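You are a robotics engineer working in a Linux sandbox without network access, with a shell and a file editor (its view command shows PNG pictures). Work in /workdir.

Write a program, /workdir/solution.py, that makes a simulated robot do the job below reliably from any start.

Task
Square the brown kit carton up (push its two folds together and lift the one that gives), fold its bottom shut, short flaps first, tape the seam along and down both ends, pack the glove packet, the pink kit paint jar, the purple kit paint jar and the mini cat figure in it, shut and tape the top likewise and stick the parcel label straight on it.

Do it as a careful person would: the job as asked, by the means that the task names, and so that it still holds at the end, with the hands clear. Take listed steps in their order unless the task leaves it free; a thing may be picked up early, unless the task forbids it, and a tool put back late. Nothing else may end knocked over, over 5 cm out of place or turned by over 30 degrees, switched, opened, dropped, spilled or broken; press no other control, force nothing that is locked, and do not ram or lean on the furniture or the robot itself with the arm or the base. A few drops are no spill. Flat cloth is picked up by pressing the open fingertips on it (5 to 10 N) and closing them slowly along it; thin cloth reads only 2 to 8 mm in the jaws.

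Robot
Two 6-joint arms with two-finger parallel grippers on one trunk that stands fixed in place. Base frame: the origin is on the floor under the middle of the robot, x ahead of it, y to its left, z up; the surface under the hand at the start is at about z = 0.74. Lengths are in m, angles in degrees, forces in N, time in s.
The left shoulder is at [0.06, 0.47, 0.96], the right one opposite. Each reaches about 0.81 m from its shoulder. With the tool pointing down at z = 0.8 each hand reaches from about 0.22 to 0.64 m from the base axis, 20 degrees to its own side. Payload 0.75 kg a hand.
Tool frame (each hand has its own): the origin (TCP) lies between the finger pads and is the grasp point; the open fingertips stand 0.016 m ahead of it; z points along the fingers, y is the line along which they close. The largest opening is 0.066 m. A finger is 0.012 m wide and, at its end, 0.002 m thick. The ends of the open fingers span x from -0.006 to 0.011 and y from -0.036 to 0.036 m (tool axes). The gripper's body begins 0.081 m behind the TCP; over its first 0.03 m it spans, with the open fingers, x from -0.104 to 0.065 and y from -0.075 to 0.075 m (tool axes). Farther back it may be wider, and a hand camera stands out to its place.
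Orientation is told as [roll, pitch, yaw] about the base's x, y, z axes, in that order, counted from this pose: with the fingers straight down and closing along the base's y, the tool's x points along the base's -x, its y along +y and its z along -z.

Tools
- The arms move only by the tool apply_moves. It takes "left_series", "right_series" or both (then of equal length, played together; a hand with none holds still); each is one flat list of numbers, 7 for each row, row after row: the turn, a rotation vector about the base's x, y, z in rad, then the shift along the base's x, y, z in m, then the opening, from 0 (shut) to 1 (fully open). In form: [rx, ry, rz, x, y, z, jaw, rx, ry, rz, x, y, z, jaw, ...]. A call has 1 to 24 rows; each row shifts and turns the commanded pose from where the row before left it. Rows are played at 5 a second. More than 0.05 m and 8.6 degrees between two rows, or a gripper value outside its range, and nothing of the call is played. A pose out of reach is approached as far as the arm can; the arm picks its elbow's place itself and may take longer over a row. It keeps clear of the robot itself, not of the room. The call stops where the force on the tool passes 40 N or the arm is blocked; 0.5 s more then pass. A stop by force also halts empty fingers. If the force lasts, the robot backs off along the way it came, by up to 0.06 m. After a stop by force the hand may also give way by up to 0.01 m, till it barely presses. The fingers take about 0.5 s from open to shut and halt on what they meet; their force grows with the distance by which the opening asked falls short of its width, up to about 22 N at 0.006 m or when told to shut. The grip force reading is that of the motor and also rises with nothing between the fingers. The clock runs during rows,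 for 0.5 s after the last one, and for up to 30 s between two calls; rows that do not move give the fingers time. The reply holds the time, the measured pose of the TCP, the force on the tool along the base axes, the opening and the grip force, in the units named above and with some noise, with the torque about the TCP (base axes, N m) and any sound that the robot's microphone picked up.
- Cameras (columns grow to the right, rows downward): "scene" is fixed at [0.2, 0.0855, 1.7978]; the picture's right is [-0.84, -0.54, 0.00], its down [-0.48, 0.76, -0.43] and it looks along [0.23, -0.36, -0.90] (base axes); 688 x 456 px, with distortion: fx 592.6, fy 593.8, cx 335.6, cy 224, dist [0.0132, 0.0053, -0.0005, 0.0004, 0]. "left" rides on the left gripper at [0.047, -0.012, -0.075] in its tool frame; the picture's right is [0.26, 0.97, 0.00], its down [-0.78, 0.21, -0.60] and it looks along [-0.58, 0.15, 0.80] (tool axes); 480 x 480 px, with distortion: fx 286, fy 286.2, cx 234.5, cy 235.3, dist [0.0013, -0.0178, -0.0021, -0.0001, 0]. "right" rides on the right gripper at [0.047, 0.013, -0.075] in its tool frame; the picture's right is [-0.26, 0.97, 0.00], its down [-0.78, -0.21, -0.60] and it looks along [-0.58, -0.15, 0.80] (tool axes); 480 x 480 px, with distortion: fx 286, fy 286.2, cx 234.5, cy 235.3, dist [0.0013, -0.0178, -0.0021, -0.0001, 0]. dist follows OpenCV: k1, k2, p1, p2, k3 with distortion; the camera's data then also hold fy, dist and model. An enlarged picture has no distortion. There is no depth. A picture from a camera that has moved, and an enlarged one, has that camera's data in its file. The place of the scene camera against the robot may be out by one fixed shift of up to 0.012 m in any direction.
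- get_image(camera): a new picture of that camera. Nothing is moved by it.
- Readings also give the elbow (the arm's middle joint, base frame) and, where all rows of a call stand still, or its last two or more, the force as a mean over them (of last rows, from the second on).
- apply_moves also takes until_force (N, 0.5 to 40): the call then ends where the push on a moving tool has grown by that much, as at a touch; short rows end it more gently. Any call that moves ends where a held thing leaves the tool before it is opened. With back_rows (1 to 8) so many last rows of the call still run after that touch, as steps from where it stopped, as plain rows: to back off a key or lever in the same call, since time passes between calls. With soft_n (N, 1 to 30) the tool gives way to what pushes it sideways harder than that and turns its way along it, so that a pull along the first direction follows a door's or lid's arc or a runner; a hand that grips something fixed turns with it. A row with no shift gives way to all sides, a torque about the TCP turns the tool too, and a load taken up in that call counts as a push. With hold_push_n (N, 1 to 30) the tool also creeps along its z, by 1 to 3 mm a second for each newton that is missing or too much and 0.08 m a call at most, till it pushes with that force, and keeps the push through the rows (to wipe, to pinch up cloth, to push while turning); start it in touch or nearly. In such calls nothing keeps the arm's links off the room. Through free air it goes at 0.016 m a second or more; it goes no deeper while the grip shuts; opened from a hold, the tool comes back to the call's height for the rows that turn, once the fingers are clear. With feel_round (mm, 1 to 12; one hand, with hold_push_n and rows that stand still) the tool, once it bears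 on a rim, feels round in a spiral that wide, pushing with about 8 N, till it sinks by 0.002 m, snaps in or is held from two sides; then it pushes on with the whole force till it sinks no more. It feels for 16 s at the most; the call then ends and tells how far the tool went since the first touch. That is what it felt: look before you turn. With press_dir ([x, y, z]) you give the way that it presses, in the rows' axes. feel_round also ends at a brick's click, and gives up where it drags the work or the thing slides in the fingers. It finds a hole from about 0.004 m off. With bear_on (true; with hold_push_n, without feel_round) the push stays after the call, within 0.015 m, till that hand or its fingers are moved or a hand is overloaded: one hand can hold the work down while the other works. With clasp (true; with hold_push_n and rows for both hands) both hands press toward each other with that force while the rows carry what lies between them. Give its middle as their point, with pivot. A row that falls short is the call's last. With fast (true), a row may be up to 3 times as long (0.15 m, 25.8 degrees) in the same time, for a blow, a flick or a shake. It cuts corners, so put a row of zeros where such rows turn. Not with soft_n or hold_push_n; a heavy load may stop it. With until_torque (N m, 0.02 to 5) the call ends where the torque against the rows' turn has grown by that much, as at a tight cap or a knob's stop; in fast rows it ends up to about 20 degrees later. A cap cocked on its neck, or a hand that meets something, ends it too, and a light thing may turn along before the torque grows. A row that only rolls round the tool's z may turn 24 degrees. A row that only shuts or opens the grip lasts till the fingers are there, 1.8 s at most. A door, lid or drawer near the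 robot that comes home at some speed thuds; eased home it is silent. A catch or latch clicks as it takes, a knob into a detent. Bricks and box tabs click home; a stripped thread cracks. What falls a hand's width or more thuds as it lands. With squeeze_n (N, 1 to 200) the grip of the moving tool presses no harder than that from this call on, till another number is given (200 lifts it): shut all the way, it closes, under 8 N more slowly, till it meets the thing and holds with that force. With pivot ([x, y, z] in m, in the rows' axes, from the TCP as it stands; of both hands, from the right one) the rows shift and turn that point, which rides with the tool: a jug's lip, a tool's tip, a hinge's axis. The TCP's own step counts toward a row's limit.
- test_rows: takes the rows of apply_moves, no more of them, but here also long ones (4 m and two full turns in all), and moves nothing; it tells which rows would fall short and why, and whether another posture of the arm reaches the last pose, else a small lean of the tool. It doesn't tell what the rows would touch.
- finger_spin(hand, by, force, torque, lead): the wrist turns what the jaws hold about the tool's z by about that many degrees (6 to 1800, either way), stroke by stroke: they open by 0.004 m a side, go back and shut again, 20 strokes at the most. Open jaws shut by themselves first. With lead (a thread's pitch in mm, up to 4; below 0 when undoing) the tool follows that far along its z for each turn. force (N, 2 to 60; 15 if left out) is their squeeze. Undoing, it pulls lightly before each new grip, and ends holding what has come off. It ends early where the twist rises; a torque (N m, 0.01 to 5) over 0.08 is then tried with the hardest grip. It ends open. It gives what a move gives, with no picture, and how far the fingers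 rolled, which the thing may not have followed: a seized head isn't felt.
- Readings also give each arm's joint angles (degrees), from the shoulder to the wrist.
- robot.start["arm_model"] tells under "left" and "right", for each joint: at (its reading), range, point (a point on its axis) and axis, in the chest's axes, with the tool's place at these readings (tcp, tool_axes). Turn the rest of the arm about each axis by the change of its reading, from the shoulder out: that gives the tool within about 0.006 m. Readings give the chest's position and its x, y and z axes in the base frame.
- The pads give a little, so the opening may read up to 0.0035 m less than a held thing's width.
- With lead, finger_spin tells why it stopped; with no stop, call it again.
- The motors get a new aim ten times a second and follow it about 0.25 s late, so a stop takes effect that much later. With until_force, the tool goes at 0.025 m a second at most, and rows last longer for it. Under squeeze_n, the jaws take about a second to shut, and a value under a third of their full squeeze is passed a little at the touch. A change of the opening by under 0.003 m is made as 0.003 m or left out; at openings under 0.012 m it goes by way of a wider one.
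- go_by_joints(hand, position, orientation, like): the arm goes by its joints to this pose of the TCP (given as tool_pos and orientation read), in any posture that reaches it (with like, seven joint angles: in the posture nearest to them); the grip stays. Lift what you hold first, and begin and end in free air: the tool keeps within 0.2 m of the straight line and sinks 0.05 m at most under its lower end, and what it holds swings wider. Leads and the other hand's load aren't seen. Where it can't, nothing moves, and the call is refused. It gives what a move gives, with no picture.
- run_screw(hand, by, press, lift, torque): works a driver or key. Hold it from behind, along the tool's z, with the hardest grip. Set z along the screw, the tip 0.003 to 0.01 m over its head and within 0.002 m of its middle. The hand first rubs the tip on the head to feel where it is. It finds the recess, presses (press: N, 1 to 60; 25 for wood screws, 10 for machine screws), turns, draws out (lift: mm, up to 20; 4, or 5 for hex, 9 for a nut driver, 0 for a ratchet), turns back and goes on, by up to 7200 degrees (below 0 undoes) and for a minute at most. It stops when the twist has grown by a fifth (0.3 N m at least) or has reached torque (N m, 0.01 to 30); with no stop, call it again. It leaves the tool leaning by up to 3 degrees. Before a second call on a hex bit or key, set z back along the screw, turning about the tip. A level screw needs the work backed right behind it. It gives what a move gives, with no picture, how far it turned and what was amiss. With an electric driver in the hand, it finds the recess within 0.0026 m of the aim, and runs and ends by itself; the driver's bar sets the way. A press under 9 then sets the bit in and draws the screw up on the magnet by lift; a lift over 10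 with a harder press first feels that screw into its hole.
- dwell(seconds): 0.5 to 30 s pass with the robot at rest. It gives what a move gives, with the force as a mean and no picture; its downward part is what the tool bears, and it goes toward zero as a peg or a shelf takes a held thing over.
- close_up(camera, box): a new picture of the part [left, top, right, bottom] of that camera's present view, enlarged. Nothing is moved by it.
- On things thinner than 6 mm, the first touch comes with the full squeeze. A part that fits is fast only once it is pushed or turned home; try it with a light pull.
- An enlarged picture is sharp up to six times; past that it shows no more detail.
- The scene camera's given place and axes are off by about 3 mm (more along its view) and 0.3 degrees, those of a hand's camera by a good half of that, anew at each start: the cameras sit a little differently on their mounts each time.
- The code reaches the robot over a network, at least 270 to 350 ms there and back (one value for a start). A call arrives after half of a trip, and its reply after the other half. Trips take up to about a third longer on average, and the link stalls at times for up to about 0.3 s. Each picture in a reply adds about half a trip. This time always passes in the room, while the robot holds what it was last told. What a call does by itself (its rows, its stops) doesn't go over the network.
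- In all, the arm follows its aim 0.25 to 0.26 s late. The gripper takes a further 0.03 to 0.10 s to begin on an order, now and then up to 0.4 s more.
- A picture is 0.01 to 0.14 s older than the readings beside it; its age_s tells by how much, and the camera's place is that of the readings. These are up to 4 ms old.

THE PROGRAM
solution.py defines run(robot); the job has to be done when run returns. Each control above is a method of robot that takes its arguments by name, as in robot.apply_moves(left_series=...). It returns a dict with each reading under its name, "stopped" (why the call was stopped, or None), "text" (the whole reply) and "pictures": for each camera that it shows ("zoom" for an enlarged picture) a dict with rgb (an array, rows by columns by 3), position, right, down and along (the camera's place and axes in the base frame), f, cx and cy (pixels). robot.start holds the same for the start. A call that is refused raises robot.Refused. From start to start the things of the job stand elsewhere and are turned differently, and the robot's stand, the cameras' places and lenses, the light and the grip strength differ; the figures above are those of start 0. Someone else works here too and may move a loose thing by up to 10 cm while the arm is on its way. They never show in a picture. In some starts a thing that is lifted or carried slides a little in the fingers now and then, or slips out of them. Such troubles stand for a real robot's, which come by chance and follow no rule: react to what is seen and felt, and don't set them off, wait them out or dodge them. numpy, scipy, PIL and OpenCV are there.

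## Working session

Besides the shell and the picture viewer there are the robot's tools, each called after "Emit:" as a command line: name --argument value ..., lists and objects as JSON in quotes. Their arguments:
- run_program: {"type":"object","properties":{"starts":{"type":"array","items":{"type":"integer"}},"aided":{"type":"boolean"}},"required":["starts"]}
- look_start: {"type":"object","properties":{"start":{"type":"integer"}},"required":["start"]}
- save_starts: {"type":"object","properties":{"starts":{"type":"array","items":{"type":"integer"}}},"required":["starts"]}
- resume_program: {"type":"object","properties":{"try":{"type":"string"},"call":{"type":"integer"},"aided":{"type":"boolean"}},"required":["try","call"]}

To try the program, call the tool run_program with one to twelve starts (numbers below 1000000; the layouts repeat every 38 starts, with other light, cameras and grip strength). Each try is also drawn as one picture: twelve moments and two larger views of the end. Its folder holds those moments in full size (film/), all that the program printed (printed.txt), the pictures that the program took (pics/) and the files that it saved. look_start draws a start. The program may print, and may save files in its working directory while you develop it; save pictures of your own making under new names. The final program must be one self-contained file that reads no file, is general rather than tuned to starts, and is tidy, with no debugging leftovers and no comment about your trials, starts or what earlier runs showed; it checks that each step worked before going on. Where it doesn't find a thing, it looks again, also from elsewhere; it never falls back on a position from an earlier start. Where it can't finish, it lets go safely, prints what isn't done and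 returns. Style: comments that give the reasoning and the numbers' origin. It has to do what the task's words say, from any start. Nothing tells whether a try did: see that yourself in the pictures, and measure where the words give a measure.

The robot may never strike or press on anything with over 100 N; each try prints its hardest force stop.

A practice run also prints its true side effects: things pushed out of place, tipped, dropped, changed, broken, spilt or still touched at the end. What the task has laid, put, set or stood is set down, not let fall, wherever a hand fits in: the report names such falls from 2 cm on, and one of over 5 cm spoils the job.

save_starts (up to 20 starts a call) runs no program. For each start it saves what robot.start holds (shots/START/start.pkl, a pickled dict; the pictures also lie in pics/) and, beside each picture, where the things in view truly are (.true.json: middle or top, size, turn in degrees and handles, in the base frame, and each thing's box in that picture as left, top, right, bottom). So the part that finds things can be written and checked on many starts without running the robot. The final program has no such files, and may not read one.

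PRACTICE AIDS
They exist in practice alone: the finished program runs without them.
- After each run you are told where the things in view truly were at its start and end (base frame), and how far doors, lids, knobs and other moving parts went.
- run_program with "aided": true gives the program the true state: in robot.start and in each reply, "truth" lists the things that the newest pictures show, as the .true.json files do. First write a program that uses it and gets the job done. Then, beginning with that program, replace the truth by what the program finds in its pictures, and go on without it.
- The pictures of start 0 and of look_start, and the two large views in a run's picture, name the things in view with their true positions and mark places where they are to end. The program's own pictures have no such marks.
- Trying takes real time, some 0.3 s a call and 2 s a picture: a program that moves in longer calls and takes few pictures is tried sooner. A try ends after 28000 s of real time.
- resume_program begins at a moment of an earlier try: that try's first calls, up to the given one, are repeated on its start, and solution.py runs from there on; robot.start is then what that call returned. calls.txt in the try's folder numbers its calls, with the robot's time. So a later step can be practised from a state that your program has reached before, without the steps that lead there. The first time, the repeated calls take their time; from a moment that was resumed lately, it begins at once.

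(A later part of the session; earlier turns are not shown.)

```bash
cd /workdir; cat src/b_motion.py src/x_dev.py
```

```text
# ---------------------------------------------------------------- moving
# A soft joint rests short of its command by its friction and sags under the arm's weight.
# Both are added to the command beforehand. The figures, in degrees, are fits of commanded
# against read joint angles; the sag's are per metre of lever of the elbow, wrist and TCP.

FRICTION = vec(0.2, 1.03, 0.48, 0.32, 0.26, 0.27)
SAG = np.array([[0, 0, 0], [1.66, 0.88, 1.53], [0, 1.55, -0.48], [0, 0, 3.25], [0, 0, 0.9], [0, 0, 0]])
OPENING = 0.066
HOME = {'left': tool((0.28, 0.27, 1.03), -Z, rot(Z, -30) @ Y), 'right': tool((0.28, -0.42, 1.03), -Z, Y)}


class Arm:
    def __init__(self, side, reading):
        self.side = side
        self.zero = np.zeros(6)  # true minus read joint angles
        self.base = np.eye(4)  # takes the shoulder from its nominal place to its true one
        self.bias = np.zeros(6)  # tracking error that friction and sag don't explain
        self.way = np.zeros(6)  # the way each joint last moved, -1 to 1
        self.jaw = 1.0
        self.load = np.zeros((0, 3))  # points on what the hand holds, in the tool's frame
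        self.lost = False  # whether the robot's own aim is known only roughly
        self.read(reading)
        self.restart()

    def read(self, reading):
        get = lambda name: np.array(reading[self.side + '_' + name], float)
        R = Rotation.from_euler('xyz', get('orientation'), degrees=True).as_matrix() @ DOWN
        self.read_pose = pose(get('tool_pos'), R)
        self.q = np.delete(get('joint angles'), 2)
        self.force = get('wrist_force')
        self.width = float(get('grip_width'))

    def restart(self):
        """Takes the robot's own aim to lie where the tool is."""
        self.sent, self.aim = self.read_pose, self.q

    def true_pose(self, q):
        return self.base @ fk(self.side, q + self.zero)

    @property
    def tcp(self):
        return self.true_pose(self.q)

    @property
    def goal(self):
        return self.true_pose(self.aim)

    @property
    def lag(self):
        """How far the tool is held off its goal."""
        return self.tcp[:3, 3] - self.goal[:3, 3]

    @property
    def stiffness(self):
        """In N/m, for a push from below; the shoulder gives most, at about 150 N m/rad."""
        return 150 / norm((self.goal[:3, 3] - SHOULDER[self.side])[:2]) ** 2

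    def joints_for(self, T, give=1e-6):
        q = ik(self.side, inv(self.base) @ T, give)
        return None if q is None else q - self.zero

    def sag(self, q):
        T, elbow, wrist, axes = links(self.side, q)
        pivots = np.array([SHOULDER[self.side]] * 2 + [elbow] + [wrist] * 3)
        levers = [-np.cross(axes, p - pivots)[:, 2] for p in (elbow, wrist, T[:3, 3])]
        return (SAG * np.transpose(levers)).sum(1)

    def command(self, q):
        """The pose to ask for so that the joints go on from their last aim to q."""
        self.way = np.clip(self.way + (q - self.aim) / 0.15, -1, 1)
        self.aim = q
        return fk(self.side, q + FRICTION * self.way - self.sag(q) - self.bias)


class Body:
    regaining = False

    def __init__(self, robot):
        self.robot = robot
        self.heard = []
        self.arms = {side: Arm(side, robot.start) for side in HANDS}
        self.left, self.right = self.arms['left'], self.arms['right']

    def call(self, name, **arguments):
        reply = getattr(self.robot, name)(**arguments)
        self.heard += re.findall('rip|snap|thud', ' '.join(re.findall('heard:.*', reply['text'])))
        if 'left_tool_pos' in reply:
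            for arm in self.arms.values():
                arm.read(reply)
        return reply

    def play(self, tracks, jaws=None, rest=0, **options):
        """Plays lists of joint angles, one row each, and tells whether they ran to their end."""
        for side, jaw in (jaws or {}).items():
            self.arms[side].jaw = float(np.clip(jaw / OPENING, 0, 1))
        arms = [self.arms[side] for side in HANDS if side in tracks or side in (jaws or {})]
        count = max([len(track) for track in tracks.values()] + [1])
        rows = []
        for i in range(count):
            poses = [arm.command(tracks[arm.side][i]) if arm.side in tracks else arm.sent for arm in arms]
            steps = [np.r_[turn_between(arm.sent, T), T[:3, 3] - arm.sent[:3, 3]] for arm, T in zip(arms, poses)]
            parts = int(max(max(norm(s[:3]) / 0.148, norm(s[3:]) / 0.049) for s in steps)) + 1
            rows += [[s / parts for s in steps]] * parts
            for arm, T in zip(arms, poses):
                arm.sent = T
        rows += [[np.zeros(6)] * len(arms)] * rest
        for first in range(0, len(rows), 24):
            series = {arm.side + '_series': [float(a) for row in rows[first:first + 24] for a in (*row[k], arm.jaw)]
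                      for k, arm in enumerate(arms)}
            reply = self.call('apply_moves', **series, **options)
            if reply['stopped'] or 'out of reach' in reply['text']:
                self.regain(arms, reply['stopped'] or '')
                return False
        return True

    def regain(self, moved, why):
        """A call that ends early puts the aims of both arms where the tools are, and a free tool
        then sags below that. The arm that was at rest gets its old aim back."""
        aims = {arm.side: [arm.aim] for arm in self.arms.values() if arm not in moved}
        for arm in self.arms.values():
            arm.restart()
            arm.lost = True
            if arm.side + ' hand' not in why or 'held thing' in why:
                arm.sent = arm.command(arm.q)
        if aims and not self.regaining:
            self.regaining = True
            self.play(aims)
            self.regaining = False

    def move(self, paths, speed=0.15, turn=35, **options):
        """Moves the tools in step along straight lines through the poses of their paths."""
        paths = {side: [path] if isinstance(path, np.ndarray) else path for side, path in paths.items()}
        last = {side: self.arms[side].goal for side in paths}
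        tracks = {side: [self.arms[side].aim] for side in paths}
        for poses in zip(*paths.values()):
            ends = dict(zip(paths, poses))
            seconds = max(max(norm(T[:3, 3] - last[side][:3, 3]) / speed,
                              np.degrees(norm(turn_between(last[side], T))) / turn) for side, T in ends.items())
            count = max(1, int(np.ceil(5 * seconds - 0.01)))
            for side, T in ends.items():
                for i in range(count):
                    q = self.arms[side].joints_for(between(last[side], T, (i + 1) / count), 0.01)
                    if q is None or np.abs(q - tracks[side][-1]).max() > 60:
                        raise Trouble(f'the {side} hand cannot reach {np.round(T[:3, 3], 2)}')
                    tracks[side].append(q)
            last = ends
        return self.play({side: track[1:] for side, track in tracks.items()}, **options)

    def swing(self, side, stations, **options):
        """Moves by straight lines in joint space."""
        track = [self.arms[side].aim]
        self.arms[side].bias = np.zeros(6)  # it holds for one posture only
        for q in stations:
            way = [fk(side, p) for p in np.linspace(track[-1], q, 9)]
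            length = max(norm(B[:3, 3] - A[:3, 3]) / 0.042 for A, B in zip(way, way[1:]))
            turn = max(norm(turn_between(A, B)) / 0.135 for A, B in zip(way, way[1:]))
            count = int(max(8 * length, 8 * turn, np.abs(q - track[-1]).max() / 10)) + 1
            track += list(np.linspace(track[-1], q, count + 1)[1:])
        return self.play({side: track[1:]}, **options)

    def room(self, side, boxes, width=None, beside=None):
        arm = self.arms[side]
        return Room(arm, self.arms[OTHER[side]], boxes, arm.width if width is None else width, beside)

    def travel(self, side, T, boxes, width=None):
        """Takes a hand through free air to T, round these boxes, and sets its opening on the way."""
        arm = self.arms[side]
        goal = arm.joints_for(T, 0.005)
        if goal is None:
            raise Trouble(f'the {side} hand cannot reach {np.round(T[:3, 3], 2)}')
        if width is not None and width < arm.width - 0.01:
            self.grip(side, width)
            if not width and arm.width > 0.0015 and self.grip(side, 0, rest=4) and arm.width > 0.0015:
                raise Trouble(f'the {side} hand has shut on something')
        stations = self.room(side, boxes, width).route(arm.aim, goal)
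        return self.swing(side, stations, jaws=None if width is None else {side: width})

    def rate(self, side, paths, boxes, width=0.0, beside=None, enough=0.03):
        """The room and reach left by the best of these paths, each a list of poses, and its index.
        The arm must also be able to aim 35 mm below the last pose, as it does to press."""
        arm, room = self.arms[side], self.room(side, boxes, width, beside)
        ranked = []
        for index, path in enumerate(paths):
            track = [arm.joints_for(T) for T in path + [shifted(path[-1], -0.035 * Z)]]
            if all(q is not None for q in track) and np.abs(np.diff(track, axis=0)).max() < 90:
                del track[-1]
                reach = min(slack(side, q + arm.zero) for q in track)
                # Among paths with equal room, those that are easily reached come first.
                bonus = 0.1 * min(reach, 0.06) - 2e-5 * np.abs(track[0] - arm.aim).sum()
                ranked.append((min(reach, enough), bonus, index, track))
        best, choice = -1, (-1, None)
        for score, bonus, index, track in sorted(ranked, key=lambda r: -r[0] - r[1]):
            for q in track[::-1]:
                if score + bonus > best:
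                    score = min(score, room.clearance(q))
            if score + bonus > best:
                best, choice = score + bonus, (score, index)
        return choice

    def best(self, side, make, options, boxes, width=0.0, beside=None, steps=()):
        """The option for which make gives the path with the most room. Where that is under 15 mm,
        the option's numbers are then varied by these steps for as long as it helps."""
        room, way = -1, None
        for _ in range(8):
            options = list(options)
            more, index = self.rate(side, [make(*option) for option in options], boxes, width, beside)
            if more < room + 0.0003:
                break
            room, way = more, options[index]
            options = [np.add(way, change) for change in product(*[{-step, 0, step} for step in steps]) if steps and room < 0.015]
        if room < 0:
            raise Trouble(f'the {side} hand has no room')
        return way

    def prefer(self, side, make, groups, *setting):
        """The best option from the first of these groups that leaves 8 mm, or else the most room."""
        groups = [list(group) for group in groups]
        group = max(groups, key=lambda group: self.rate(side, [make(*option) for option in group], *setting, enough=0.008)[0])
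        return self.best(side, make, group, *setting)

    def jump(self, side, q):
        """Goes by the robot's own planner, if that agrees; it also makes the aim known exactly."""
        arm = self.arms[side]
        before = arm.aim
        T = arm.command(q)
        angles = Rotation.from_matrix(T[:3, :3] @ DOWN).as_euler('xyz', degrees=True)
        try:
            self.call('go_by_joints', hand=side, position=T[:3, 3].tolist(), orientation=angles.tolist(),
                      like=np.insert(q, 2, 0).tolist())
        except self.robot.Refused:
            arm.aim = before
            return False
        arm.sent, arm.lost = T, False
        return True

    def settle(self, *sides, within=0.002, tries=3):
        """Takes out what is left of the tracking error. The tools have to be free of contact."""
        for _ in range(tries):
            arms = [self.arms[side] for side in sides]
            arms = [arm for arm in arms if norm(arm.lag) > within or norm(turn_between(arm.tcp, arm.goal)) > 0.02]
            if not arms:
                return
            for arm in arms:
                error = arm.q - arm.aim
                off = np.abs(error) > 0.12
                arm.bias = np.clip(arm.bias + off * error * np.where(error * arm.way < 0, 1, 0.7), -4, 4)
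                arm.way = np.where(off, -np.sign(error), arm.way)
            self.play({arm.side: [arm.aim] for arm in arms})

    def trace(self, paths, most=None, speed=0.05, give_up=np.inf):
        """Follows paths under a light load: each step adds what the tool fell short by in the
        one before, up to about 10 N, so that the force stays small where something is in the way."""
        extra = {side: np.zeros(3) for side in paths}
        for poses in zip(*paths.values()):
            free = self.move({side: shifted(T, extra[side]) for side, T in zip(paths, poses)}, speed=speed)
            if not free or max(norm(self.arms[side].lag) for side in paths) > give_up:
                return False
            for side, T in zip(paths, poses):
                extra[side] = extra[side] + 0.8 * (T[:3, 3] - self.arms[side].tcp[:3, 3])
                extra[side] *= min(1, (most or np.clip(10 / self.arms[side].stiffness, 0.012, 0.025)) / max(norm(extra[side]), 1e-9))
        return True

    def grip(self, side, width, **options):
        return self.play({}, jaws={side: width}, **options)

    def shift(self, side, by, **options):
        return self.move({side: shifted(self.arms[side].goal, by)}, **options)

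    def back_off(self, *sides, by=0.04, astride=False):
        """Goes up and back, which needs less reach than straight up, or else as the joints allow.
        Fingers that are astride something stay in its plane."""
        def end(arm):
            T = arm.goal
            up, back = Z - astride * T[2, 1] * T[:3, 1], -T[:3, 2]
            ends = [shifted(T, length * unit(way)) for length in (by, 0.7 * by, 0.4 * by) for way in (up + back, back, up)]
            return next((end for end in ends if arm.joints_for(end, 0.005) is not None), T)

        self.move({side: end(self.arms[side]) for side in sides}, speed=0.1)

    def lower(self, sides, force=3.5, most=0.045):
        """Goes down in small steps until each hand bears with about that force. Gives the least
        height that was reached; after a stop the robot may have backed off from there."""
        arms = [self.arms[side] for side in sides]
        wanted = {arm: arm.lag[2] + max(force / arm.stiffness, 0.002) for arm in arms}
        floor, least = {arm: arm.goal[2, 3] - most for arm in arms}, arms[0].tcp[2, 3]
        while arms:
            steps = {arm: np.clip(wanted[arm] - arm.lag[2] + 0.0005, 0.002, 0.012) for arm in arms}
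            free = self.move({arm.side: shifted(arm.goal, -steps[arm] * Z) for arm in arms}, speed=0.04)
            least = min(least, arms[0].tcp[2, 3])
            arms = [arm for arm in arms if free and arm.lag[2] < wanted[arm] and arm.goal[2, 3] > floor[arm]]
        return least


import pickle,warnings,base64,itertools,zlib,sys,traceback
TOPCLASS=[c for c in list(globals().values()) if isinstance(c,type) and issubclass(c,Body)][-1]
warnings.simplefilter('ignore')
V=vec; P=itertools.product
def r3(v,n=3): return np.round(np.asarray(v,float),n).tolist() if n else np.round(v).astype(int).tolist()
def mm(v): return r3(np.asarray(v)*1e3,0)
def log(*a):
    with open('log.txt','a') as f: print(*a,file=f)
def freeze(o):
    n=type(o).__name__
    if n=='View': return ('@',n,dict(K=o.K,given=o.given,T=o.T,free=np.ones(o.free.shape,np.uint8),side=None))
    if n in ('Arm','Tube','Box'): return ('@',n,freeze(o.__dict__))
    return {k:freeze(v) for k,v in o.items()} if isinstance(o,dict) else o
def thaw(o):
    if isinstance(o,tuple) and len(o)==3 and isinstance(o[0],str) and o[0]=='@':
        n=object.__new__(globals()[o[1]]); n.__dict__.update(thaw(o[2])); return n
    return {k:thaw(v) for k,v in o.items()} if isinstance(o,dict) else o
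def true_tube(T):
    """T: name -> truth entry. The flat frame (6 dof) and the angle."""
    g=lambda k:T.get('brown kit carton '+k); W=[g(w+' wall')['now'] if w!='back' else 180-g('back wall')['now'] for w in ('left','right','back') if g(w+' wall')]
    if not W: return None
    a=np.mean(W); u=V(cos(a),0,sin(a)); n=V(-sin(a),0,cos(a)); M={'front':V(0.11,0,BOARD),'back':V(0.11,0,BOARD)+0.15*u,'left':V(0,0,BOARD)+0.075*u,'right':V(0.22,0,BOARD)+0.075*u}
    O={'back':Z,'left':n,'right':-n}; A=[];B=[]
    for w,p in M.items():
        h=0.051 if w in ('front','back') else 0.047
        for end,s in (('top',1),('bottom',-1)):
            t=g(f'{w} {end} flap')
            if t: A.append(p+s*h*Y); B.append(t['pivot'])
        t=g(w+' wall')
        if t: A.append(p+O[w]*BOARD/2); B.append(t['centre'])
    if 'brown kit carton' in T: A.append(M['front']-Z*BOARD/2); B.append(T['brown kit carton']['centre'])
    if len(A)<4: return None
    A,B=np.array(A),np.array(B); R=Rotation.align_vectors(B-B.mean(0),A-A.mean(0))[0].as_matrix()
    return Tube(pose(B.mean(0)-R@A.mean(0),R),a)
def true_box(T,like,gauge):
    t=true_tube(T)
    if t is None: return None
    t.frame=gauge@t.frame
    if isinstance(like,Tube): return t
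    b=t.as_box(); end='bottom'
    if b.frame[2,2]<0: b.frame=b.frame@pose((0,0,-HEIGHT),rot(Y,180)); b.skew=-b.skew; end='top'
    if b.frame[:3,0]@like.frame[:3,0]<0: b.frame=b.frame@pose(R=rot(Z,180))
    b.flaps=dict(like.flaps); b.seen=[]
    for w in ('front','back','left','right'):
        f=T.get(f'brown kit carton {w} {end} flap')
        if f: k=min(SIDES,key=lambda k:norm(b.hinge(k,0)[:3,3]-at(gauge,f['pivot']))); b.flaps[k]=f['now']; b.seen.append(k)
    return b
def show(b):
    if b is None: return 'none'
    K=b.frame; s=f"{mm(K[:3,3])} h{heading(K[:3,0]):.1f}"+(f" tilt{np.degrees(np.arccos(min(K[2,2],1))):.0f}" if K[2,2]<0.9995 else '')
    return s+(f" a{b.angle:.1f}" if isinstance(b,Tube) else f" sk{b.skew:.1f} "+' '.join(f"{k[0]}{v:.0f}{'' if k in getattr(b,'seen',SIDES) else '?'}" for k,v in b.flaps.items()))
class Bot(TOPCLASS):
    cheat=False; verbose=False
    def __init__(s,robot,states=()):
        st=[x for x in states if abs(x['t']-robot.start['t'])<0.02] or ([min(states,key=lambda x:np.abs(x['arms']['left'][2]['q']-np.delete(robot.start['left_joint angles'],2)).sum())] if states and robot.start['t']>0 else [])
        if st:
            s.__dict__.update(thaw(st[0])); s.robot=robot; s.left,s.right=s.arms['left'],s.arms['right']; log('resumed',s.n); s.__dict__.setdefault('homes',{h:s.choose_home(h) for h in HANDS})
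        else:
            s.n=0; s.t=0; s.truth={}; s.now={}; s.gauge=np.eye(4); s.done=[]; s.tag=''; TOPCLASS.__init__(s,robot); s.note(robot.start)
    def ck(s,name):
        pickle.dump(freeze({k:v for k,v in s.__dict__.items() if k not in ('robot','left','right','last','verbose','cheat','overview')}),open(f'ck_{name}.pkl','wb')); open('cks.txt','a').write(f'{name} {s.n} {s.t:.0f}\n')
    def note(s,r):
        if r.get('truth') and r.get('pictures'):
            s.now={}
            for t in r['truth']: s.now[t['name']+('2' if t['name'] in s.now else '')]=t
            s.truth.update(s.now)
        elif r.get('truth'):
            s.now={}
            for t in r['truth']: s.now[t['name']+('2' if t['name'] in s.now else '')]=t
    def call(s,name,**k):
        r=TOPCLASS.call(s,name,**k); s.n+=1; s.t=r.get('t',s.t); s.note(r); s.last=r
        extra=[l for l in r['text'].split('\n') if l and not l.startswith(('left_','right_','chest','t:','taken')) and 'joints allow' not in l and 'of its own' not in l and 'so far' not in l and ('heard' not in l or 'thud' in l) and l!=r['stopped']]
        if extra or r['stopped']: log(s.n,'!!',re.sub(r'stopped in|: the force on the tool passed its limit|\(the readings.*stop\)|; the commanded pose.*|hand|, approached as far as the arm can','',f"{r['stopped'] or ''} {extra or ''}"),s.where())
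        for c,p in (r.get('pictures') or {}).items():
            p=dict(p,rgb=cv2.imencode('.png',np.asarray(p['rgb'],np.uint8))[1])
            pickle.dump(dict(pic=p,cam=k.get('camera'),state=freeze({k:v for k,v in s.__dict__.items() if k in ('arms','box','places','gauge','front','left_edge','overhead_fix','mounts','mount_fix','homes')}),truth=r.get('truth'),tag=s.where()),open(f'shot_{s.n:04d}.pkl','wb'))
        return r
    def where(s):
        return '>'.join(dict.fromkeys(f.name for f in traceback.extract_stack() if hasattr(TOPCLASS,f.name) and f.name not in ('call','play','move','swing','look','look_down','find_box','best')))
    def tb(s): return true_box(s.now,s.box,s.gauge)
    def say(s,tag='',hands=HANDS):
        log(s.n,tag,*[f"{h[0].upper()}{mm(s.arms[h].lag)}w{s.arms[h].width*1e3:.1f}" for h in hands],show(s.tb()))
    def rate(s,*a,**k): s.found=TOPCLASS.rate(s,*a,**k); return s.found
    def best(s,side,make,*a,**k):
        o=TOPCLASS.best(s,side,make,*a,**k); s.rate(side,[make(*o)],*a[1:4])
        if s.verbose==1 or s.found[0]<0.004: log(s.n,'best',s.where(),side,[r3(x,2) if np.ndim(x)<2 else '.' for x in o],mm(s.found[0]))
        return o
    def trace(s,*a,**k):
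        s.tr=True; r=TOPCLASS.trace(s,*a,**k); s.tr=False; return r
    def move(s,*a,**k):
        r=TOPCLASS.move(s,*a,**k)
        print(s.n,s.where(),*[f"{h[0].upper()}{mm(s.arms[h].lag)}w{s.arms[h].width*1e3:.1f}" for h in HANDS],show(s.tb()) if s.box else '',file=open('moves.txt','a'))
        return r
    def survey(s):
        TOPCLASS.survey(s); s.call('get_image',camera='scene'); t=true_tube(s.now)
        if t: s.gauge=s.box.frame@inv(standing(*t.frame[:2,3],TABLE,heading(t.frame[:3,0])))
        log('flat',show(s.box),'gauge',mm(at(s.gauge,(0.4,-0.1,TABLE))-V(0.4,-0.1,TABLE)),f'{heading(s.gauge[:3,0]):.1f} edges {s.front:.3f} {s.left_edge:.3f}',*[f'{n[:4]}{s.off(n)}' for n in s.places if n!=LEAFLET])
    def true_place(s,name,like=None):
        like=s.places[name] if like is None else like
        key={PACKET:'glove packet',CAT:'mini cat figure',FEEDER:'parcel label',EMPTY:'none',GUN:'red tape gun'}.get(name,'jar')
        L=[s.gauge@pose(t['centre'],rot(Z,t['yaw']))@pose((0.0365,0.009,0) if name==GUN else (0,0,0)) for k,t in s.now.items() if key in k and 'centre' in t]
        return min(L,key=lambda K:norm((K-like)[:3,3])) if L else None
    def off(s,name):
        K=s.true_place(name)
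        return '?' if K is None else mm((s.places[name]-K)[:2,3])+([] if 'jar' in name else [round(wrap(heading(s.places[name][:3,0])-heading(K[:3,0]),180))])
    def check_place(s,side,name):
        r=TOPCLASS.check_place(s,side,name); (r is None or s.verbose==1 or name in (GUN,FEEDER) and max(np.abs(s.off(name)) if s.off(name)!='?' else [0])>3) and log(s.n,'check',name[:4],None if r is None else 'ok',s.off(name)); return r
    def find_again(s,name):
        TOPCLASS.find_again(s,name); log(s.n,'AGAIN',name,mm(s.places[name][:3,3]),s.off(name))
    def carry(s,side,name,plan,*a):
        r=TOPCLASS.carry(s,side,name,plan,*a); (not r or s.verbose==1) and log(s.n,'carry',side,name[:4],r,mm(plan[2][:3,3]),'lean',round(np.degrees(np.arccos(min(1,-plan[0][2,2]))))); return r
    def report(s,t): log(s.n,'RETRY',t,traceback.format_exc().count('') and '>'.join(f.name for f in traceback.extract_tb(sys.exc_info()[2])[1:]))
    def find_box(s,**k):
        K=s.box.frame; est=dict(getattr(s.box,'flaps',{}))
        try: TOPCLASS.find_box(s,**k)
        finally:
            t=s.tb(); b=s.box; e=''
            if t:
                m=FLAT_MIDDLE if isinstance(b,Tube) else 0*X; d=(at(b.frame,m)-at(t.frame,m))[:2]; h=wrap(heading(b.frame[:3,0])-heading(t.frame[:3,0]))
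                if norm(d)>0.003 or abs(h)>1.2: e+=f' ERR{mm(d)},{h:.1f}'
                e+=''.join(f' {n[0]}~{b.flaps[n]:.0f}' for n in est if abs(b.flaps[n]-t.flaps[n])>5)+(f' a~{b.angle:.0f}' if not est and abs(b.angle-t.angle)>5 else '')
                d=(t.frame-K)[:2,3]; h=wrap(heading(t.frame[:3,0])-heading(K[:3,0]))
                if norm(d)>0.008 or abs(h)>3: e+=f' moved{mm(d)},{h:.0f}'
            log(s.n,s.where().replace('>insist','').split('>')[-1][:9],re.sub(r', (7[34].|91.|84.)\]',']',show(t)+e).replace(', ',','))
    def unbend(s,st,fl,*a):
        t=s.tb(); TOPCLASS.unbend(s,st,fl,*a)
        if s.verbose==1: log(s.n,'unbend',*[f'{n} est {abs(s.box.flaps[n])*1.445+17:.0f} true {t.flaps[n] if t else 0:.0f}' for n in fl.values()])
    def plan_room(s): r=TOPCLASS.plan_room(s); any(r) and log(s.n,'ROOM',r); return r
    def push_feeder(s,g,w): n=FEEDER if FEEDER in s.places else EMPTY; a=s.places[n]; TOPCLASS.push_feeder(s,g,w); a is not s.places[n] and log(s.n,'pushed',mm(at(inv(g),s.places[n][:3,3])),round(heading((inv(g)@s.places[n])[:3,0])))
    def pin_ledge(s,w,h): r=TOPCLASS.pin_ledge(s,w,h); log(s.n,'pin',*w,f'h{h*1e3:.1f} miss {r*1e3:.1f} e{s.err*1e3:.0f}',mm(s.left.lag)); return r
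    def feel_table(s,*a): s.err=TOPCLASS.feel_table(s,*a); return s.err
    def true_gun(s):
        t=s.now.get('red tape gun'); N=s.right.tcp@inv(GUN_HOLD)
        if not t: return None
        c,h=at(s.gauge,t['centre']),at(s.gauge,t['handles'][0])
        f=lambda p:np.r_[(N[:3,:3]@spin(p)@V(-.0936,-.0176,0)-(h-c))*1e3,np.degrees(np.arccos((N[:3,:3]@spin(p))[2,2]))-t['tilt'],p*0.01]
        p=least_squares(f,np.ones(3)*.1).x; R=N[:3,:3]@spin(p); s.inhand=p
        return pose(c+R@V(.0365,.009,0),R)
    def gunsay(s,tag='',face=None,file='log.txt'):
        log=lambda *a:print(*a,file=open(file,'a'))
        G=s.true_gun(); b=s.tb()
        if G is None or b is None: return log(s.n,tag,'?')
        N=s.right.tcp@inv(GUN_HOLD); p=at(inv(b.frame),at(G,ROLLER))
        if face: p=V((p-face[0])@face[1],p[1],(p-face[0])@face[2])
        log(s.n,tag,mm(p),'in hand',r3(s.inhand,0),mm(at(inv(N),at(G,ROLLER))-ROLLER),'box',mm(at(inv(s.box.frame),b.frame[:3,3])))
    def sight_gun(s):
        r=TOPCLASS.sight_gun(s); G=s.true_gun(); log(s.n,f'sight {r:.2f} droop {-np.degrees(turn_between(GUN_HOLD,s.hold))[1]:.1f}','' if G is None else f'true {s.inhand[1]:.1f}'); return r
    def roll(s,face,along,slope,off):
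        r=TOPCLASS.roll(s,face,along,slope,off); k='F' if face is END else 'S'
        if isinstance(s.verbose,str) and k in s.verbose: s.gunsay(f'{k} {along*1e3:.0f} {off*1e3:.0f} {r or ""}',face)
        s.gunsay(f'{k} {along*1e3:.0f} {off*1e3:.0f} {r or ""}',face,'rolls.txt')
        s.tag+=(' '+k if off>0.01 and s.tag[-1:]!=k else '')+''.join(f" {'' if x=='rip' else x}{along*1e3:.0f}" for x in r)
        if r and off<0.01 and 'red tape gun' in s.now and s.tb(): G=s.true_gun(); s.lat=getattr(s,'lat',[])+[(at(inv(s.tb().frame),at(G,ROLLER))[1]*1e3,s.inhand[2])]
        return r
    def seam_taped(s): r=TOPCLASS.seam_taped(s); t=s.tb(); t and r!=(t.flaps['left']>80) and log(s.n,'TAPE CHECK WRONG',r); return r
    def travel(s,side,T,boxes,width=None):
        q=s.arms[side].joints_for(T,0.005); c=1 if q is None else s.room(side,boxes,width).clearance(q)
        c<0.003 and log(s.n,'tight travel',s.where(),side,mm(c)); return TOPCLASS.travel(s,side,T,boxes,width)
    def tape(s):
        s.tag=''; s.lat=[]
        try: return TOPCLASS.tape(s)
        finally: log(s.n,'tape',re.sub(r'(?<=\d) (?=-?\d)',',',s.tag),*(['| lat,rot',r3(np.min(s.lat,0),0),r3(np.max(s.lat,0),0)] if s.lat else []))
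    def pack(s): TOPCLASS.pack(s); s.go_home(*HANDS); s.look_down(s.box.frame[:3,3],0.15); s.inbox()
    def stick_label(s):
        TOPCLASS.stick_label(s); t=s.now.get('parcel label'); K=s.tb().frame; log(s.n,'LABEL',t and (mm(at(inv(K)@s.gauge,t['centre'])),round(wrap(t['yaw']+heading(s.gauge[:3,0])-heading(K[:3,0])+90,180)-90*0),t['tilt']))
    def find_label(s,v,near):
        r=TOPCLASS.find_label(s,v,near); t=s.now.get('parcel label'); K=s.box.frame
        log(s.n,f'label seen {r[0]:.2f}',mm(at(inv(K),r[1][:3,3])),round(wrap(heading((inv(K)@r[1])[:3,0])+90,180),1),'true',t and (mm(at(inv(K)@s.gauge,t['centre'])),round(wrap(t['yaw']+heading(s.gauge[:3,0])-heading(K[:3,0])+90,180)),t['tilt']),s.label_hold,'box',s.tb() and mm(at(inv(K),s.tb().frame[:3,3]))); return r
    def seal_bottom(s): s.seal()
    def seal_top(s): s.seal()
    def inbox(s):
        log(s.n,'in box',[(k[:5],mm(at(inv(s.box.frame)@s.gauge,V(*t['centre']))),round(wrap(t['yaw']-heading(s.box.frame[:3,0]),180)),t['tilt']) for k,t in s.now.items() if ('jar' in k or 'cat' in k or 'glove' in k) and 'centre' in t])
    def steps(s,*names):
        for n in names:
            if n in s.done: continue
            try: getattr(s,n)()
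            except Exception as e: log('TROUBLE' if isinstance(e,Trouble) else 'ERROR',n,repr(e),'>'.join(f'{f.name}' for f in traceback.extract_tb(e.__traceback__)[1:]),'' if isinstance(e,Trouble) else traceback.extract_tb(e.__traceback__)[-1].line); s.call('get_image',camera='scene'); return False
            s.done.append(n); s.ck(n)
        return True
ALL='survey make_room square_up shut_bottom seal_bottom swivel flip fill shut_top seal_top take_label stick_label put_back'.split()
```

```bash
cd /workdir; cat src/f_sight.py src/d_carton.py; sed -n 1,110p src/g_fold.py
```

```text
# ---------------------------------------------------------------- seeing the carton
# The carton's model is fitted to the scene camera's picture: coarsely by the brown area that
# it covers, and finely by the steps in colour along those of its edges that are in sight.

CORNERS = np.array(list(product((-0.5, 0.5), repeat=3)))
# Points along the twelve edges of a box, in shares of its size.
RIMS = np.array([[np.roll((share, *ends), axis) for share in np.linspace(-0.5, 0.5, 13)]
                 for axis in range(3) for ends in product((-0.5, 0.5), repeat=2)])


def varied(box, p):
    """The carton slid by p[:3], and with p[3:] added to its angles."""
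    if isinstance(box, Tube):  # the upper wall, which shows best, stays where it is
        angle = float(np.clip(box.angle + p[3], 2, 135))
        return Tube(slid(box.frame, p) @ pose(X * WIDTH * (cos(box.angle) - cos(angle))), angle)
    other = Box(slid(box.frame, p), box.skew + p[3])
    for name, more in zip(SIDES, p[4:]):
        # An upright short flap may be seen edge on, and must not be fitted to other edges.
        limits = (-90, 90) if name in LONG else (-12, 12) if abs(box.flaps[name]) < 15 else (-90, 110)
        other.flaps[name] = float(np.clip(box.flaps[name] + more, *limits))
    return other


class Sight:
    """A picture made ready for that. plain marks where nothing but the carton can be brown."""

    def __init__(self, view, plain):
        self.view = view
        brown = tint(view, 'brown')
        # Glare on the tape, the print and what is packed leave holes in the brown; deep shade tells nothing.
        whole = ndimage.binary_fill_holes(ndimage.binary_closing(brown * plain > 0.4, iterations=4))
        cover = (brown - 0.5) * view.free
        cover *= np.where(cover > 0, 0.25 + 0.75 * plain, (1 - 0.8 * whole) * np.clip((view.light + 1.4) / 0.7, 0, 1))
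        self.cover = cv2.resize(cover, None, fx=0.25, fy=0.25, interpolation=cv2.INTER_AREA)
        self.whole = self.cover[self.cover > 0.2].sum() + 100
        slopes = np.gradient(cv2.GaussianBlur(view.colours * vec(1, 1.5, 1.5), (0, 0), 0.7), axis=(0, 1))
        step = np.square(slopes).sum((0, -1)) * np.exp(np.minimum(view.light, 0))  # the dark is grainier
        self.steps = np.float32((step / (step + 0.04 ** 2) - 0.25) * cv2.erode(view.free, np.ones((7, 7))))

    def area(self, box):
        mask = np.zeros(self.cover.shape, np.uint8)
        floor = [(box.frame @ pose(-HEIGHT * Z), (LENGTH, WIDTH, 0))] if abs(box.frame[2, 3] - UPRIGHT) < 0.02 else []
        for T, size in box.parts() + floor:
            hull = cv2.convexHull(np.round(4 * self.view.pixels(at(T, CORNERS * size)) - 6).astype(np.int32))
            cv2.fillConvexPoly(mask, hull, 1, shift=4)
        return (self.cover * mask).sum() / self.whole

    def lines(self, parts):
        """The pieces of the boards' edges that no board hides, as pairs of pixels."""
        points = np.vstack([at(T, RIMS[np.repeat(size, 4) > 0.01] * size) for T, size in parts])
        seen = np.ones(points.shape[:2], bool)
        for T, size in parts:
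            start, way = (points - T[:3, 3]) @ T[:3, :3], (self.view.T[:3, 3] - points) @ T[:3, :3] + 1e-9
            half = (np.asarray(size) / 2 - 0.0003) * np.sign(way)
            seen &= np.maximum(((-half - start) / way).max(-1), 0) > ((half - start) / way).min(-1)
        change = np.diff(np.pad(seen, ((0, 0), (1, 1))).astype(int))
        pixels = self.view.pixels(points)
        return np.stack([pixels[change[:, :-1] > 0], pixels[change[:, 1:] < 0]], 1)

    def edges(self, parts):
        # The lines are drawn, so that edges that fall together count only once.
        mask = cv2.polylines(np.zeros(self.steps.shape, np.uint8), list(np.round(16 * self.lines(parts)).astype(np.int32)), False, 255, 2, cv2.LINE_AA, 4)
        return cv2.multiply(self.steps, mask, dtype=cv2.CV_32F).sum() / 255 / self.view.scale / 3

    def score(self, box):
        return 2 * self.area(box) + self.edges(box.parts())

    def believes(self, box):
        """True fits show at least 0.6 for the edges, or 1 when the carton stands."""
        return self.area(box) > 0.2 and self.edges(box.parts()) > (0.45 if isinstance(box, Tube) else 0.7)

    def fit(self, guesses, swings):
        """The best carton near any of these guesses; swings gives the angles to try for some flaps.
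        A short flap that is folded hardly shows against the inside, and is left as it is."""
        free = [1] * 4 + [name in swings or abs(angle) < 15 or name in LONG and angle < 85 for name, angle in getattr(guesses[0], 'flaps', {}).items()]
        steps, spread = vec(0.003, 0.003, 1.5, 2, 4, 4, 4, 4)[:len(free)][np.flatnonzero(free)], np.eye(len(free))[np.flatnonzero(free)]
        best = lambda boxes: max(boxes, key=self.score)
        slide = lambda box, p: varied(box, np.r_[p, np.zeros(len(free) - 3)])
        guesses = guesses + [slide(box, climb(lambda p: self.area(slide(box, p)), (0.024, 0.024, 8), 4)) for box in guesses]
        guesses = [best(slide(box, (x, y, 0)) for x, y in product(np.arange(-0.018, 0.019, 0.006), repeat=2)) for box in guesses]
        box = best([slide(box, climb(lambda p: self.score(slide(box, p)), (0.004, 0.004, 3), 2)) for box in guesses])
        for scale in (1, 0.4):
            if isinstance(box, Tube):
                box = best(varied(box, (0, 0, 0, more)) for more in range(-30, 31, 2))
            elif max(box.flaps[name] for name in LONG) < 30:  # a short flap that was missed still stands
                for name in SHORT.values():
                    missed = varied(box, [0] * 4 + [(other == name) * -box.flaps[name] for other in SIDES])
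                    box = missed if self.score(missed) > self.score(box) + 0.15 else box
            for name, angles in swings.items():
                box = best(varied(box, [0] * 4 + [(other == name) * (angle - box.flaps[name]) for other in SIDES]) for angle in angles)
            box = varied(box, climb(lambda p: self.score(varied(box, p @ spread)), steps * scale, 3) @ spread)
        return box


class Watcher(Eyes):
    def sight(self, view):
        plain = copy(view)
        x, y, _ = view.on_level(np.dstack(np.meshgrid(*map(np.arange, view.free.shape[::-1]))), TABLE).transpose(2, 0, 1)
        plain.free = np.float32((x > self.front + 0.008) & (y < self.left_edge))
        for T, size in self.things():
            plain.hide(at(T, CORNERS * size), 3)
        return Sight(view, plain.free)

    def find_box(self, **swings):
        """Finds the carton near its supposed place; it looks wider if that fails, and again if it
        has moved far. swings gives the angles at which the flaps that were just folded may stand."""
        self.go_home(*HANDS)
        wider, tube = 0, isinstance(self.box, Tube)
        for _ in range(5):
            middle = at(self.box.frame, (0.15, 0, 0.03) if tube else 0 * X)
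            view = self.look_down(middle, (0.27 if tube else 0.22) + 0.1 * wider)
            sight, guesses = self.sight(view), [self.box]
            if tube:
                yaws = heading(self.box.frame[:3, 0]) + np.arange(-75, 76, 5)
                flat = search([view], FLAT, TABLE, yaws, np.linalg.norm(grid(TABLE) - self.box.frame[:3, 3], axis=-1) < 0.35)
                guesses = [Tube(self.box.frame, angle) for angle in (88, 45, 2)] + [Tube(flat)]
            if wider:
                guesses += [varied(guesses[0], (0, 0, turn, 0, 0, 0, 0, 0)) for turn in (-50, -25, 25, 50)]
            box = sight.fit(guesses, swings)
            if not sight.believes(box):
                wider += 1
                continue
            old, self.box, self.overview = self.box, box, view
            if not wider and norm((box.frame - old.frame)[:3, 3]) < 0.06:
                return
            wider = 0
        raise Trouble('the carton is not to be seen as it should stand')
# ---------------------------------------------------------------- the carton
# Sizes between the creases, which lie on the inner faces of the board.

LENGTH, WIDTH, HEIGHT, FLAP, BOARD = 0.22, 0.15, 0.102, 0.076, 0.0035
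SIDES = {'near': (X, LENGTH, WIDTH), 'far': (-X, LENGTH, WIDTH), 'left': (-Y, WIDTH, LENGTH), 'right': (Y, WIDTH, LENGTH)}

# The rim's height when the carton stands on its unfolded top flaps, and on its shut bottom.
UPSIDE_DOWN, UPRIGHT = TABLE + 0.177, TABLE + HEIGHT + BOARD

# The flat carton's frame lies on the table in the middle of the fold that gives way last, with x
# toward the other fold and y toward the top flaps. Its outline was fitted to close-ups.
FLAT_LENGTH, FLAT_HALF, FLAT_TOP = LENGTH + WIDTH, 0.1265, 0.0122
FLAT = [('brown', 0.5, rectangle(0.02, FLAT_LENGTH - 0.02, -0.105, 0.105, 0.01, 0.02)),
        ('brown', 0.5, border(0.002, FLAT_LENGTH - 0.002, -0.125, 0.125, 0.01, -0.012, 0.006)),
        ('brown', -0.6, border(0.002, FLAT_LENGTH - 0.002, -0.125, 0.125, 0.01, 0.012, 0.006))]


def flat_edges():
    """The edges of the four uppermost flaps; those on the short wall slope up to the slot."""
    edges = []
    for sign in (-1, 1):
        for x0, x1, half, z0, z1 in ((0.0033, WIDTH - 0.0033, 0.123, 0.007, FLAT_TOP),
                                     (WIDTH + 0.0033, FLAT_LENGTH - 0.0033, FLAT_HALF, FLAT_TOP, FLAT_TOP)):
            corners = [vec(x, sign * y, z) for x, y, z in ((x1, 0.057, z1), (x1, half, z1), (x0, half, z0), (x0, 0.057, z0))]
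            corners = corners[::sign]
            edges += zip(corners, corners[1:])
    return edge_points(edges)


class Tube:
    """The carton as it lies in the flat one's frame, with its short walls raised by an angle."""

    names = 'under', 'upper', 'lifted', 'following'

    def __init__(self, frame, angle=2.0):
        self.frame, self.angle = frame, angle

    def on_wall(self, angle, radius, along):
        """A point on the outside of the short wall that is lifted."""
        return at(self.frame, vec(LENGTH, along, BOARD) + rot(Y, -angle) @ vec(radius, 0, -BOARD))

    def as_box(self):
        """The same carton with its bottom flaps, which point toward -y, taken as the upper ones."""
        middle = vec(LENGTH / 2, FLAP - FLAT_HALF, BOARD) + rot(Y, -self.angle)[:, 0] * WIDTH / 2
        return Box(self.frame @ pose(middle, np.column_stack([-X, -Z, -Y])), 90 - self.angle)

    def parts(self, without=()):
        """The walls, each with its flaps, as boxes."""
        raised, foot = rot(Y, -self.angle), BOARD * Z
        walls = ((foot, np.eye(3), LENGTH, -1), (foot + WIDTH * raised[:, 0], np.eye(3), LENGTH, 1),
                 (foot + LENGTH * X, raised, WIDTH, -1), (foot, raised, WIDTH, 1))
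        return [(self.frame @ pose(start + R @ vec(span / 2, 0, out * BOARD / 2), R), (span, 2 * FLAT_HALF, BOARD))
                for name, (start, R, span, out) in zip(self.names, walls) if name not in without]


class Box:
    """The carton as it stands. Its frame lies in the middle between the creases of the long
    upper flaps; x runs along the seam, from the far end to the near one, and z is up."""

    def __init__(self, frame, skew=0.0):
        self.frame, self.skew = frame, skew  # skew: by how much the short walls are turned off square
        self.flaps = dict.fromkeys(SIDES, 0.0)  # 0 is upright, 90 is shut

    def hinge(self, name, angle):
        """A flap's frame: x along its crease, y out of its outer face, z to its free edge."""
        out, span, _ = SIDES[name]
        slanted = rot(Z, -self.skew) @ out
        # The short flaps are creased one board lower, so that the long ones lie on them.
        middle, out = (out * span / 2 - Z * BOARD, slanted) if span == LENGTH else (slanted * span / 2, out)
        along = np.cross(out, Z)
        return self.frame @ pose(middle, rot(along, angle) @ np.column_stack([along, out, Z]))

    def on_flap(self, name, angle, radius, along=0.0, off=0.0):
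        return at(self.hinge(name, angle), (along, BOARD + off, radius))

    def parts(self, without=()):
        """The walls and flaps as boxes, for the check of room."""
        boxes = []
        for name, (_, _, breadth) in SIDES.items():
            crease = self.hinge(name, 0)
            height = (crease[2, 3] if self.frame[2, 2] > 0.9 else UPSIDE_DOWN) - TABLE
            boxes.append((crease @ pose((0, BOARD / 2, -height / 2)), (breadth, BOARD, height)))
            if name not in without:
                middle = pose((0, BOARD / 2, FLAP / 2))
                boxes.append((self.hinge(name, self.flaps[name]) @ middle, (breadth - 2 * BOARD, BOARD, FLAP)))
        return boxes


# ---------------------------------------------------------------- folding
# A crease springs back by up to 58 degrees. A short flap therefore stays shut only if it has
# been pressed far into the carton; the long ones can't be, and are held until they are taped.

LONG = {'left': 'left', 'right': 'right'}  # which hand takes which flap
SHORT = {'left': 'near', 'right': 'far'}
PINCH = 0.044  # how far from its crease a flap is held
# Spots on the top at which the carton is slid: in the corners, where two walls bear, or near the
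# edges of long flaps that stand half open.
CORNER_SPOTS, EDGE_SPOTS = ([vec(sx * x, sy * y, BOARD) for sx in (1, -1) for sy in (1, -1)] for x, y in ((0.095, 0.06), (0.097, 0.03)))
LEFT_REACH = 0.61  # from the left shoulder, with the fingertip pointing down


class Folder(Watcher):
    def insist(self, step, done, fault, tries=3, **swings):
        """Does a step until the carton is seen to be as wanted. If the step breaks off, the hands
        let go, and it begins anew from what is then seen."""
        for _ in range(tries):
            if done():
                return
            try:
                step()
            except Trouble as trouble:
                self.report(f'Trying again, as {trouble}.')
                self.withdraw()
            self.find_box(**swings)
        if not done():
            raise Trouble(fault)

    def report(self, text):
        print(text)

    def withdraw(self):
        """Frees the empty hands from the carton, and puts the gun back."""
        for side, arm in self.arms.items():
            if not len(arm.load) and norm(arm.goal - self.homes[side]) > 0.001:
                self.let_go(side)

    def pinch(self, side, name, later=(), leans=(0, 12, -12, 24, -24, 34, -34, 44, -44), beside=None):
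        """Takes a flap from above, in a way that allows the carton these later poses."""
        hinge = self.box.hinge(name, self.box.flaps[name])

        def path(lean, tilt, sign):
            T = hinge @ pose((0, BOARD / 2, PINCH), rot(X, -tilt)) @ fingers(0 * X, tan(lean) * X - Z, sign * Y)
            return [shifted(T, 0.05 * hinge[:3, 2]), T] + [K @ inv(self.box.frame) @ T for K in self.way_through(later)]

        # The carton moves with the hand, so only the first two poses have to keep clear of it.
        reached = lambda way: self.rate(side, [path(*way)], self.things(), beside=[self.homes[OTHER[side]]])[0] > 0.004
        groups = [filter(reached, product(leans, [tilt], (1, -1))) for tilt in (0, 12)]
        way = self.prefer(side, lambda *way: path(*way)[:2], groups, self.around([name]), 0.04, beside)
        above, T = path(*way)[:2]
        self.travel(side, above, self.around(), 0.04)
        self.settle(side)
        self.move({side: T}, speed=0.08)
        self.grip(side, 0, rest=2, squeeze_n=200)
        self.box.frame = shifted(self.box.frame, -PINCH * sin(way[1]) * hinge[:3, 1] * (1, 1, 0))  # tilted pads tilt the flap
        self.check_pinch(side)

    def check_pinch(self, side):
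        if not 0.0015 < self.arms[side].width < 0.007:
            raise Trouble(f'the {side} hand does not hold the flap')

    def let_go(self, *sides):
        self.play({}, jaws=dict.fromkeys(sides, 0.04), rest=1)
        self.back_off(*sides, by=0.06, astride=True)

    def way_through(self, stations):
        return [between(A, B, k / 3) for A, B in zip([self.box.frame, *stations], stations) for k in range(1, 4)]

    def drag(self, sides, stations):
        """Slides the carton through these poses by the flaps that are pinched."""
        frames = self.way_through(stations)
        holds = {side: inv(self.box.frame) @ self.arms[side].goal for side in sides}
        self.move({side: [K @ hold for K in frames] for side, hold in holds.items()}, speed=0.07, turn=25)
        self.box.frame = frames[-1]
        for side in sides:
            self.check_pinch(side)

    def slide(self, spots, goal, rise=0.0):
        """Slides the carton to the goal under fingertips that press on these spots of its top, which
        may stand higher by rise. Only their ends grip well, so they lean by 18 degrees at the most.
        A hand that works alone is open, as the carton would swivel under a single point."""
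        frames, width = [between(self.box.frame, goal, k / 6) for k in range(7)], OPENING * (len(spots) == 1)
        middle, rise, paths = at(frames[3], np.mean(list(spots.values()), 0)), rise + 0.03, {}
        for side, spot in spots.items():
            tips = np.array([at(K, spot) for K in frames])
            outward = unit((tips[3] - SHOULDER[side]) * (1, 1, 0))
            path = lambda lean, turn, rise=0: [fingers(tip + rise * Z, outward * sin(lean) - Z * cos(lean), rot(Z, turn) @ outward) for tip in tips]
            # The hand is widest toward its -x, which is kept away from the other hand.
            ways = [way for way in product((0, 10, 18), range(0, 360, 30)) for T in path(*way)[:1]
                    if T[:3, 0] @ (middle - tips[3]) > -1e-6 and abs(T[2, 1]) * width < 1e-6]
            beside = [shifted(T, rise * Z) for T in paths['left'][2:5]] if paths else [self.homes[OTHER[side]]]
            paths[side] = path(*self.best(side, lambda *way: path(*way, rise)[::3], ways, self.things(), width, beside))
        for side, path in paths.items():
            self.travel(side, shifted(path[0], rise * Z), self.around(), width)
        self.settle(*spots)
        self.move({side: shifted(path[0], 0.006 * Z) for side, path in paths.items()}, speed=0.08)
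        self.lower(spots, 4.5, 0.03)
        paths = {side: [shifted(T, Z * (self.arms[side].goal - path[0])[2, 3]) for T in path[1:]] for side, path in paths.items()}
        self.move(paths, speed=0.05, turn=20)
        # The arms trail their aim, and the pads give by 3 mm.
        beyond = {side: 0.003 * unit((path[-1] - path[-2])[:3, 3] + 1e-9) - self.arms[side].lag * vec(1, 1, 0) for side, path in paths.items()}
        self.move({side: shifted(path[-1], beyond[side]) for side, path in paths.items()}, speed=0.05)
        self.move({side: shifted(path[-1], (0.015 + rise) * Z) for side, path in paths.items()}, speed=0.08)
        self.box.frame = goal

    def slide_box(self, goal):
        """Slides the standing carton to the goal, but turns it only as far as the left hand can follow."""
        start, turn = self.box.frame, np.degrees(norm(turn_between(self.box.frame, goal)))
        spots, rise = (CORNER_SPOTS, 0) if min(self.box.flaps[name] for name in LONG) > 75 else (EDGE_SPOTS, 0.04)
```

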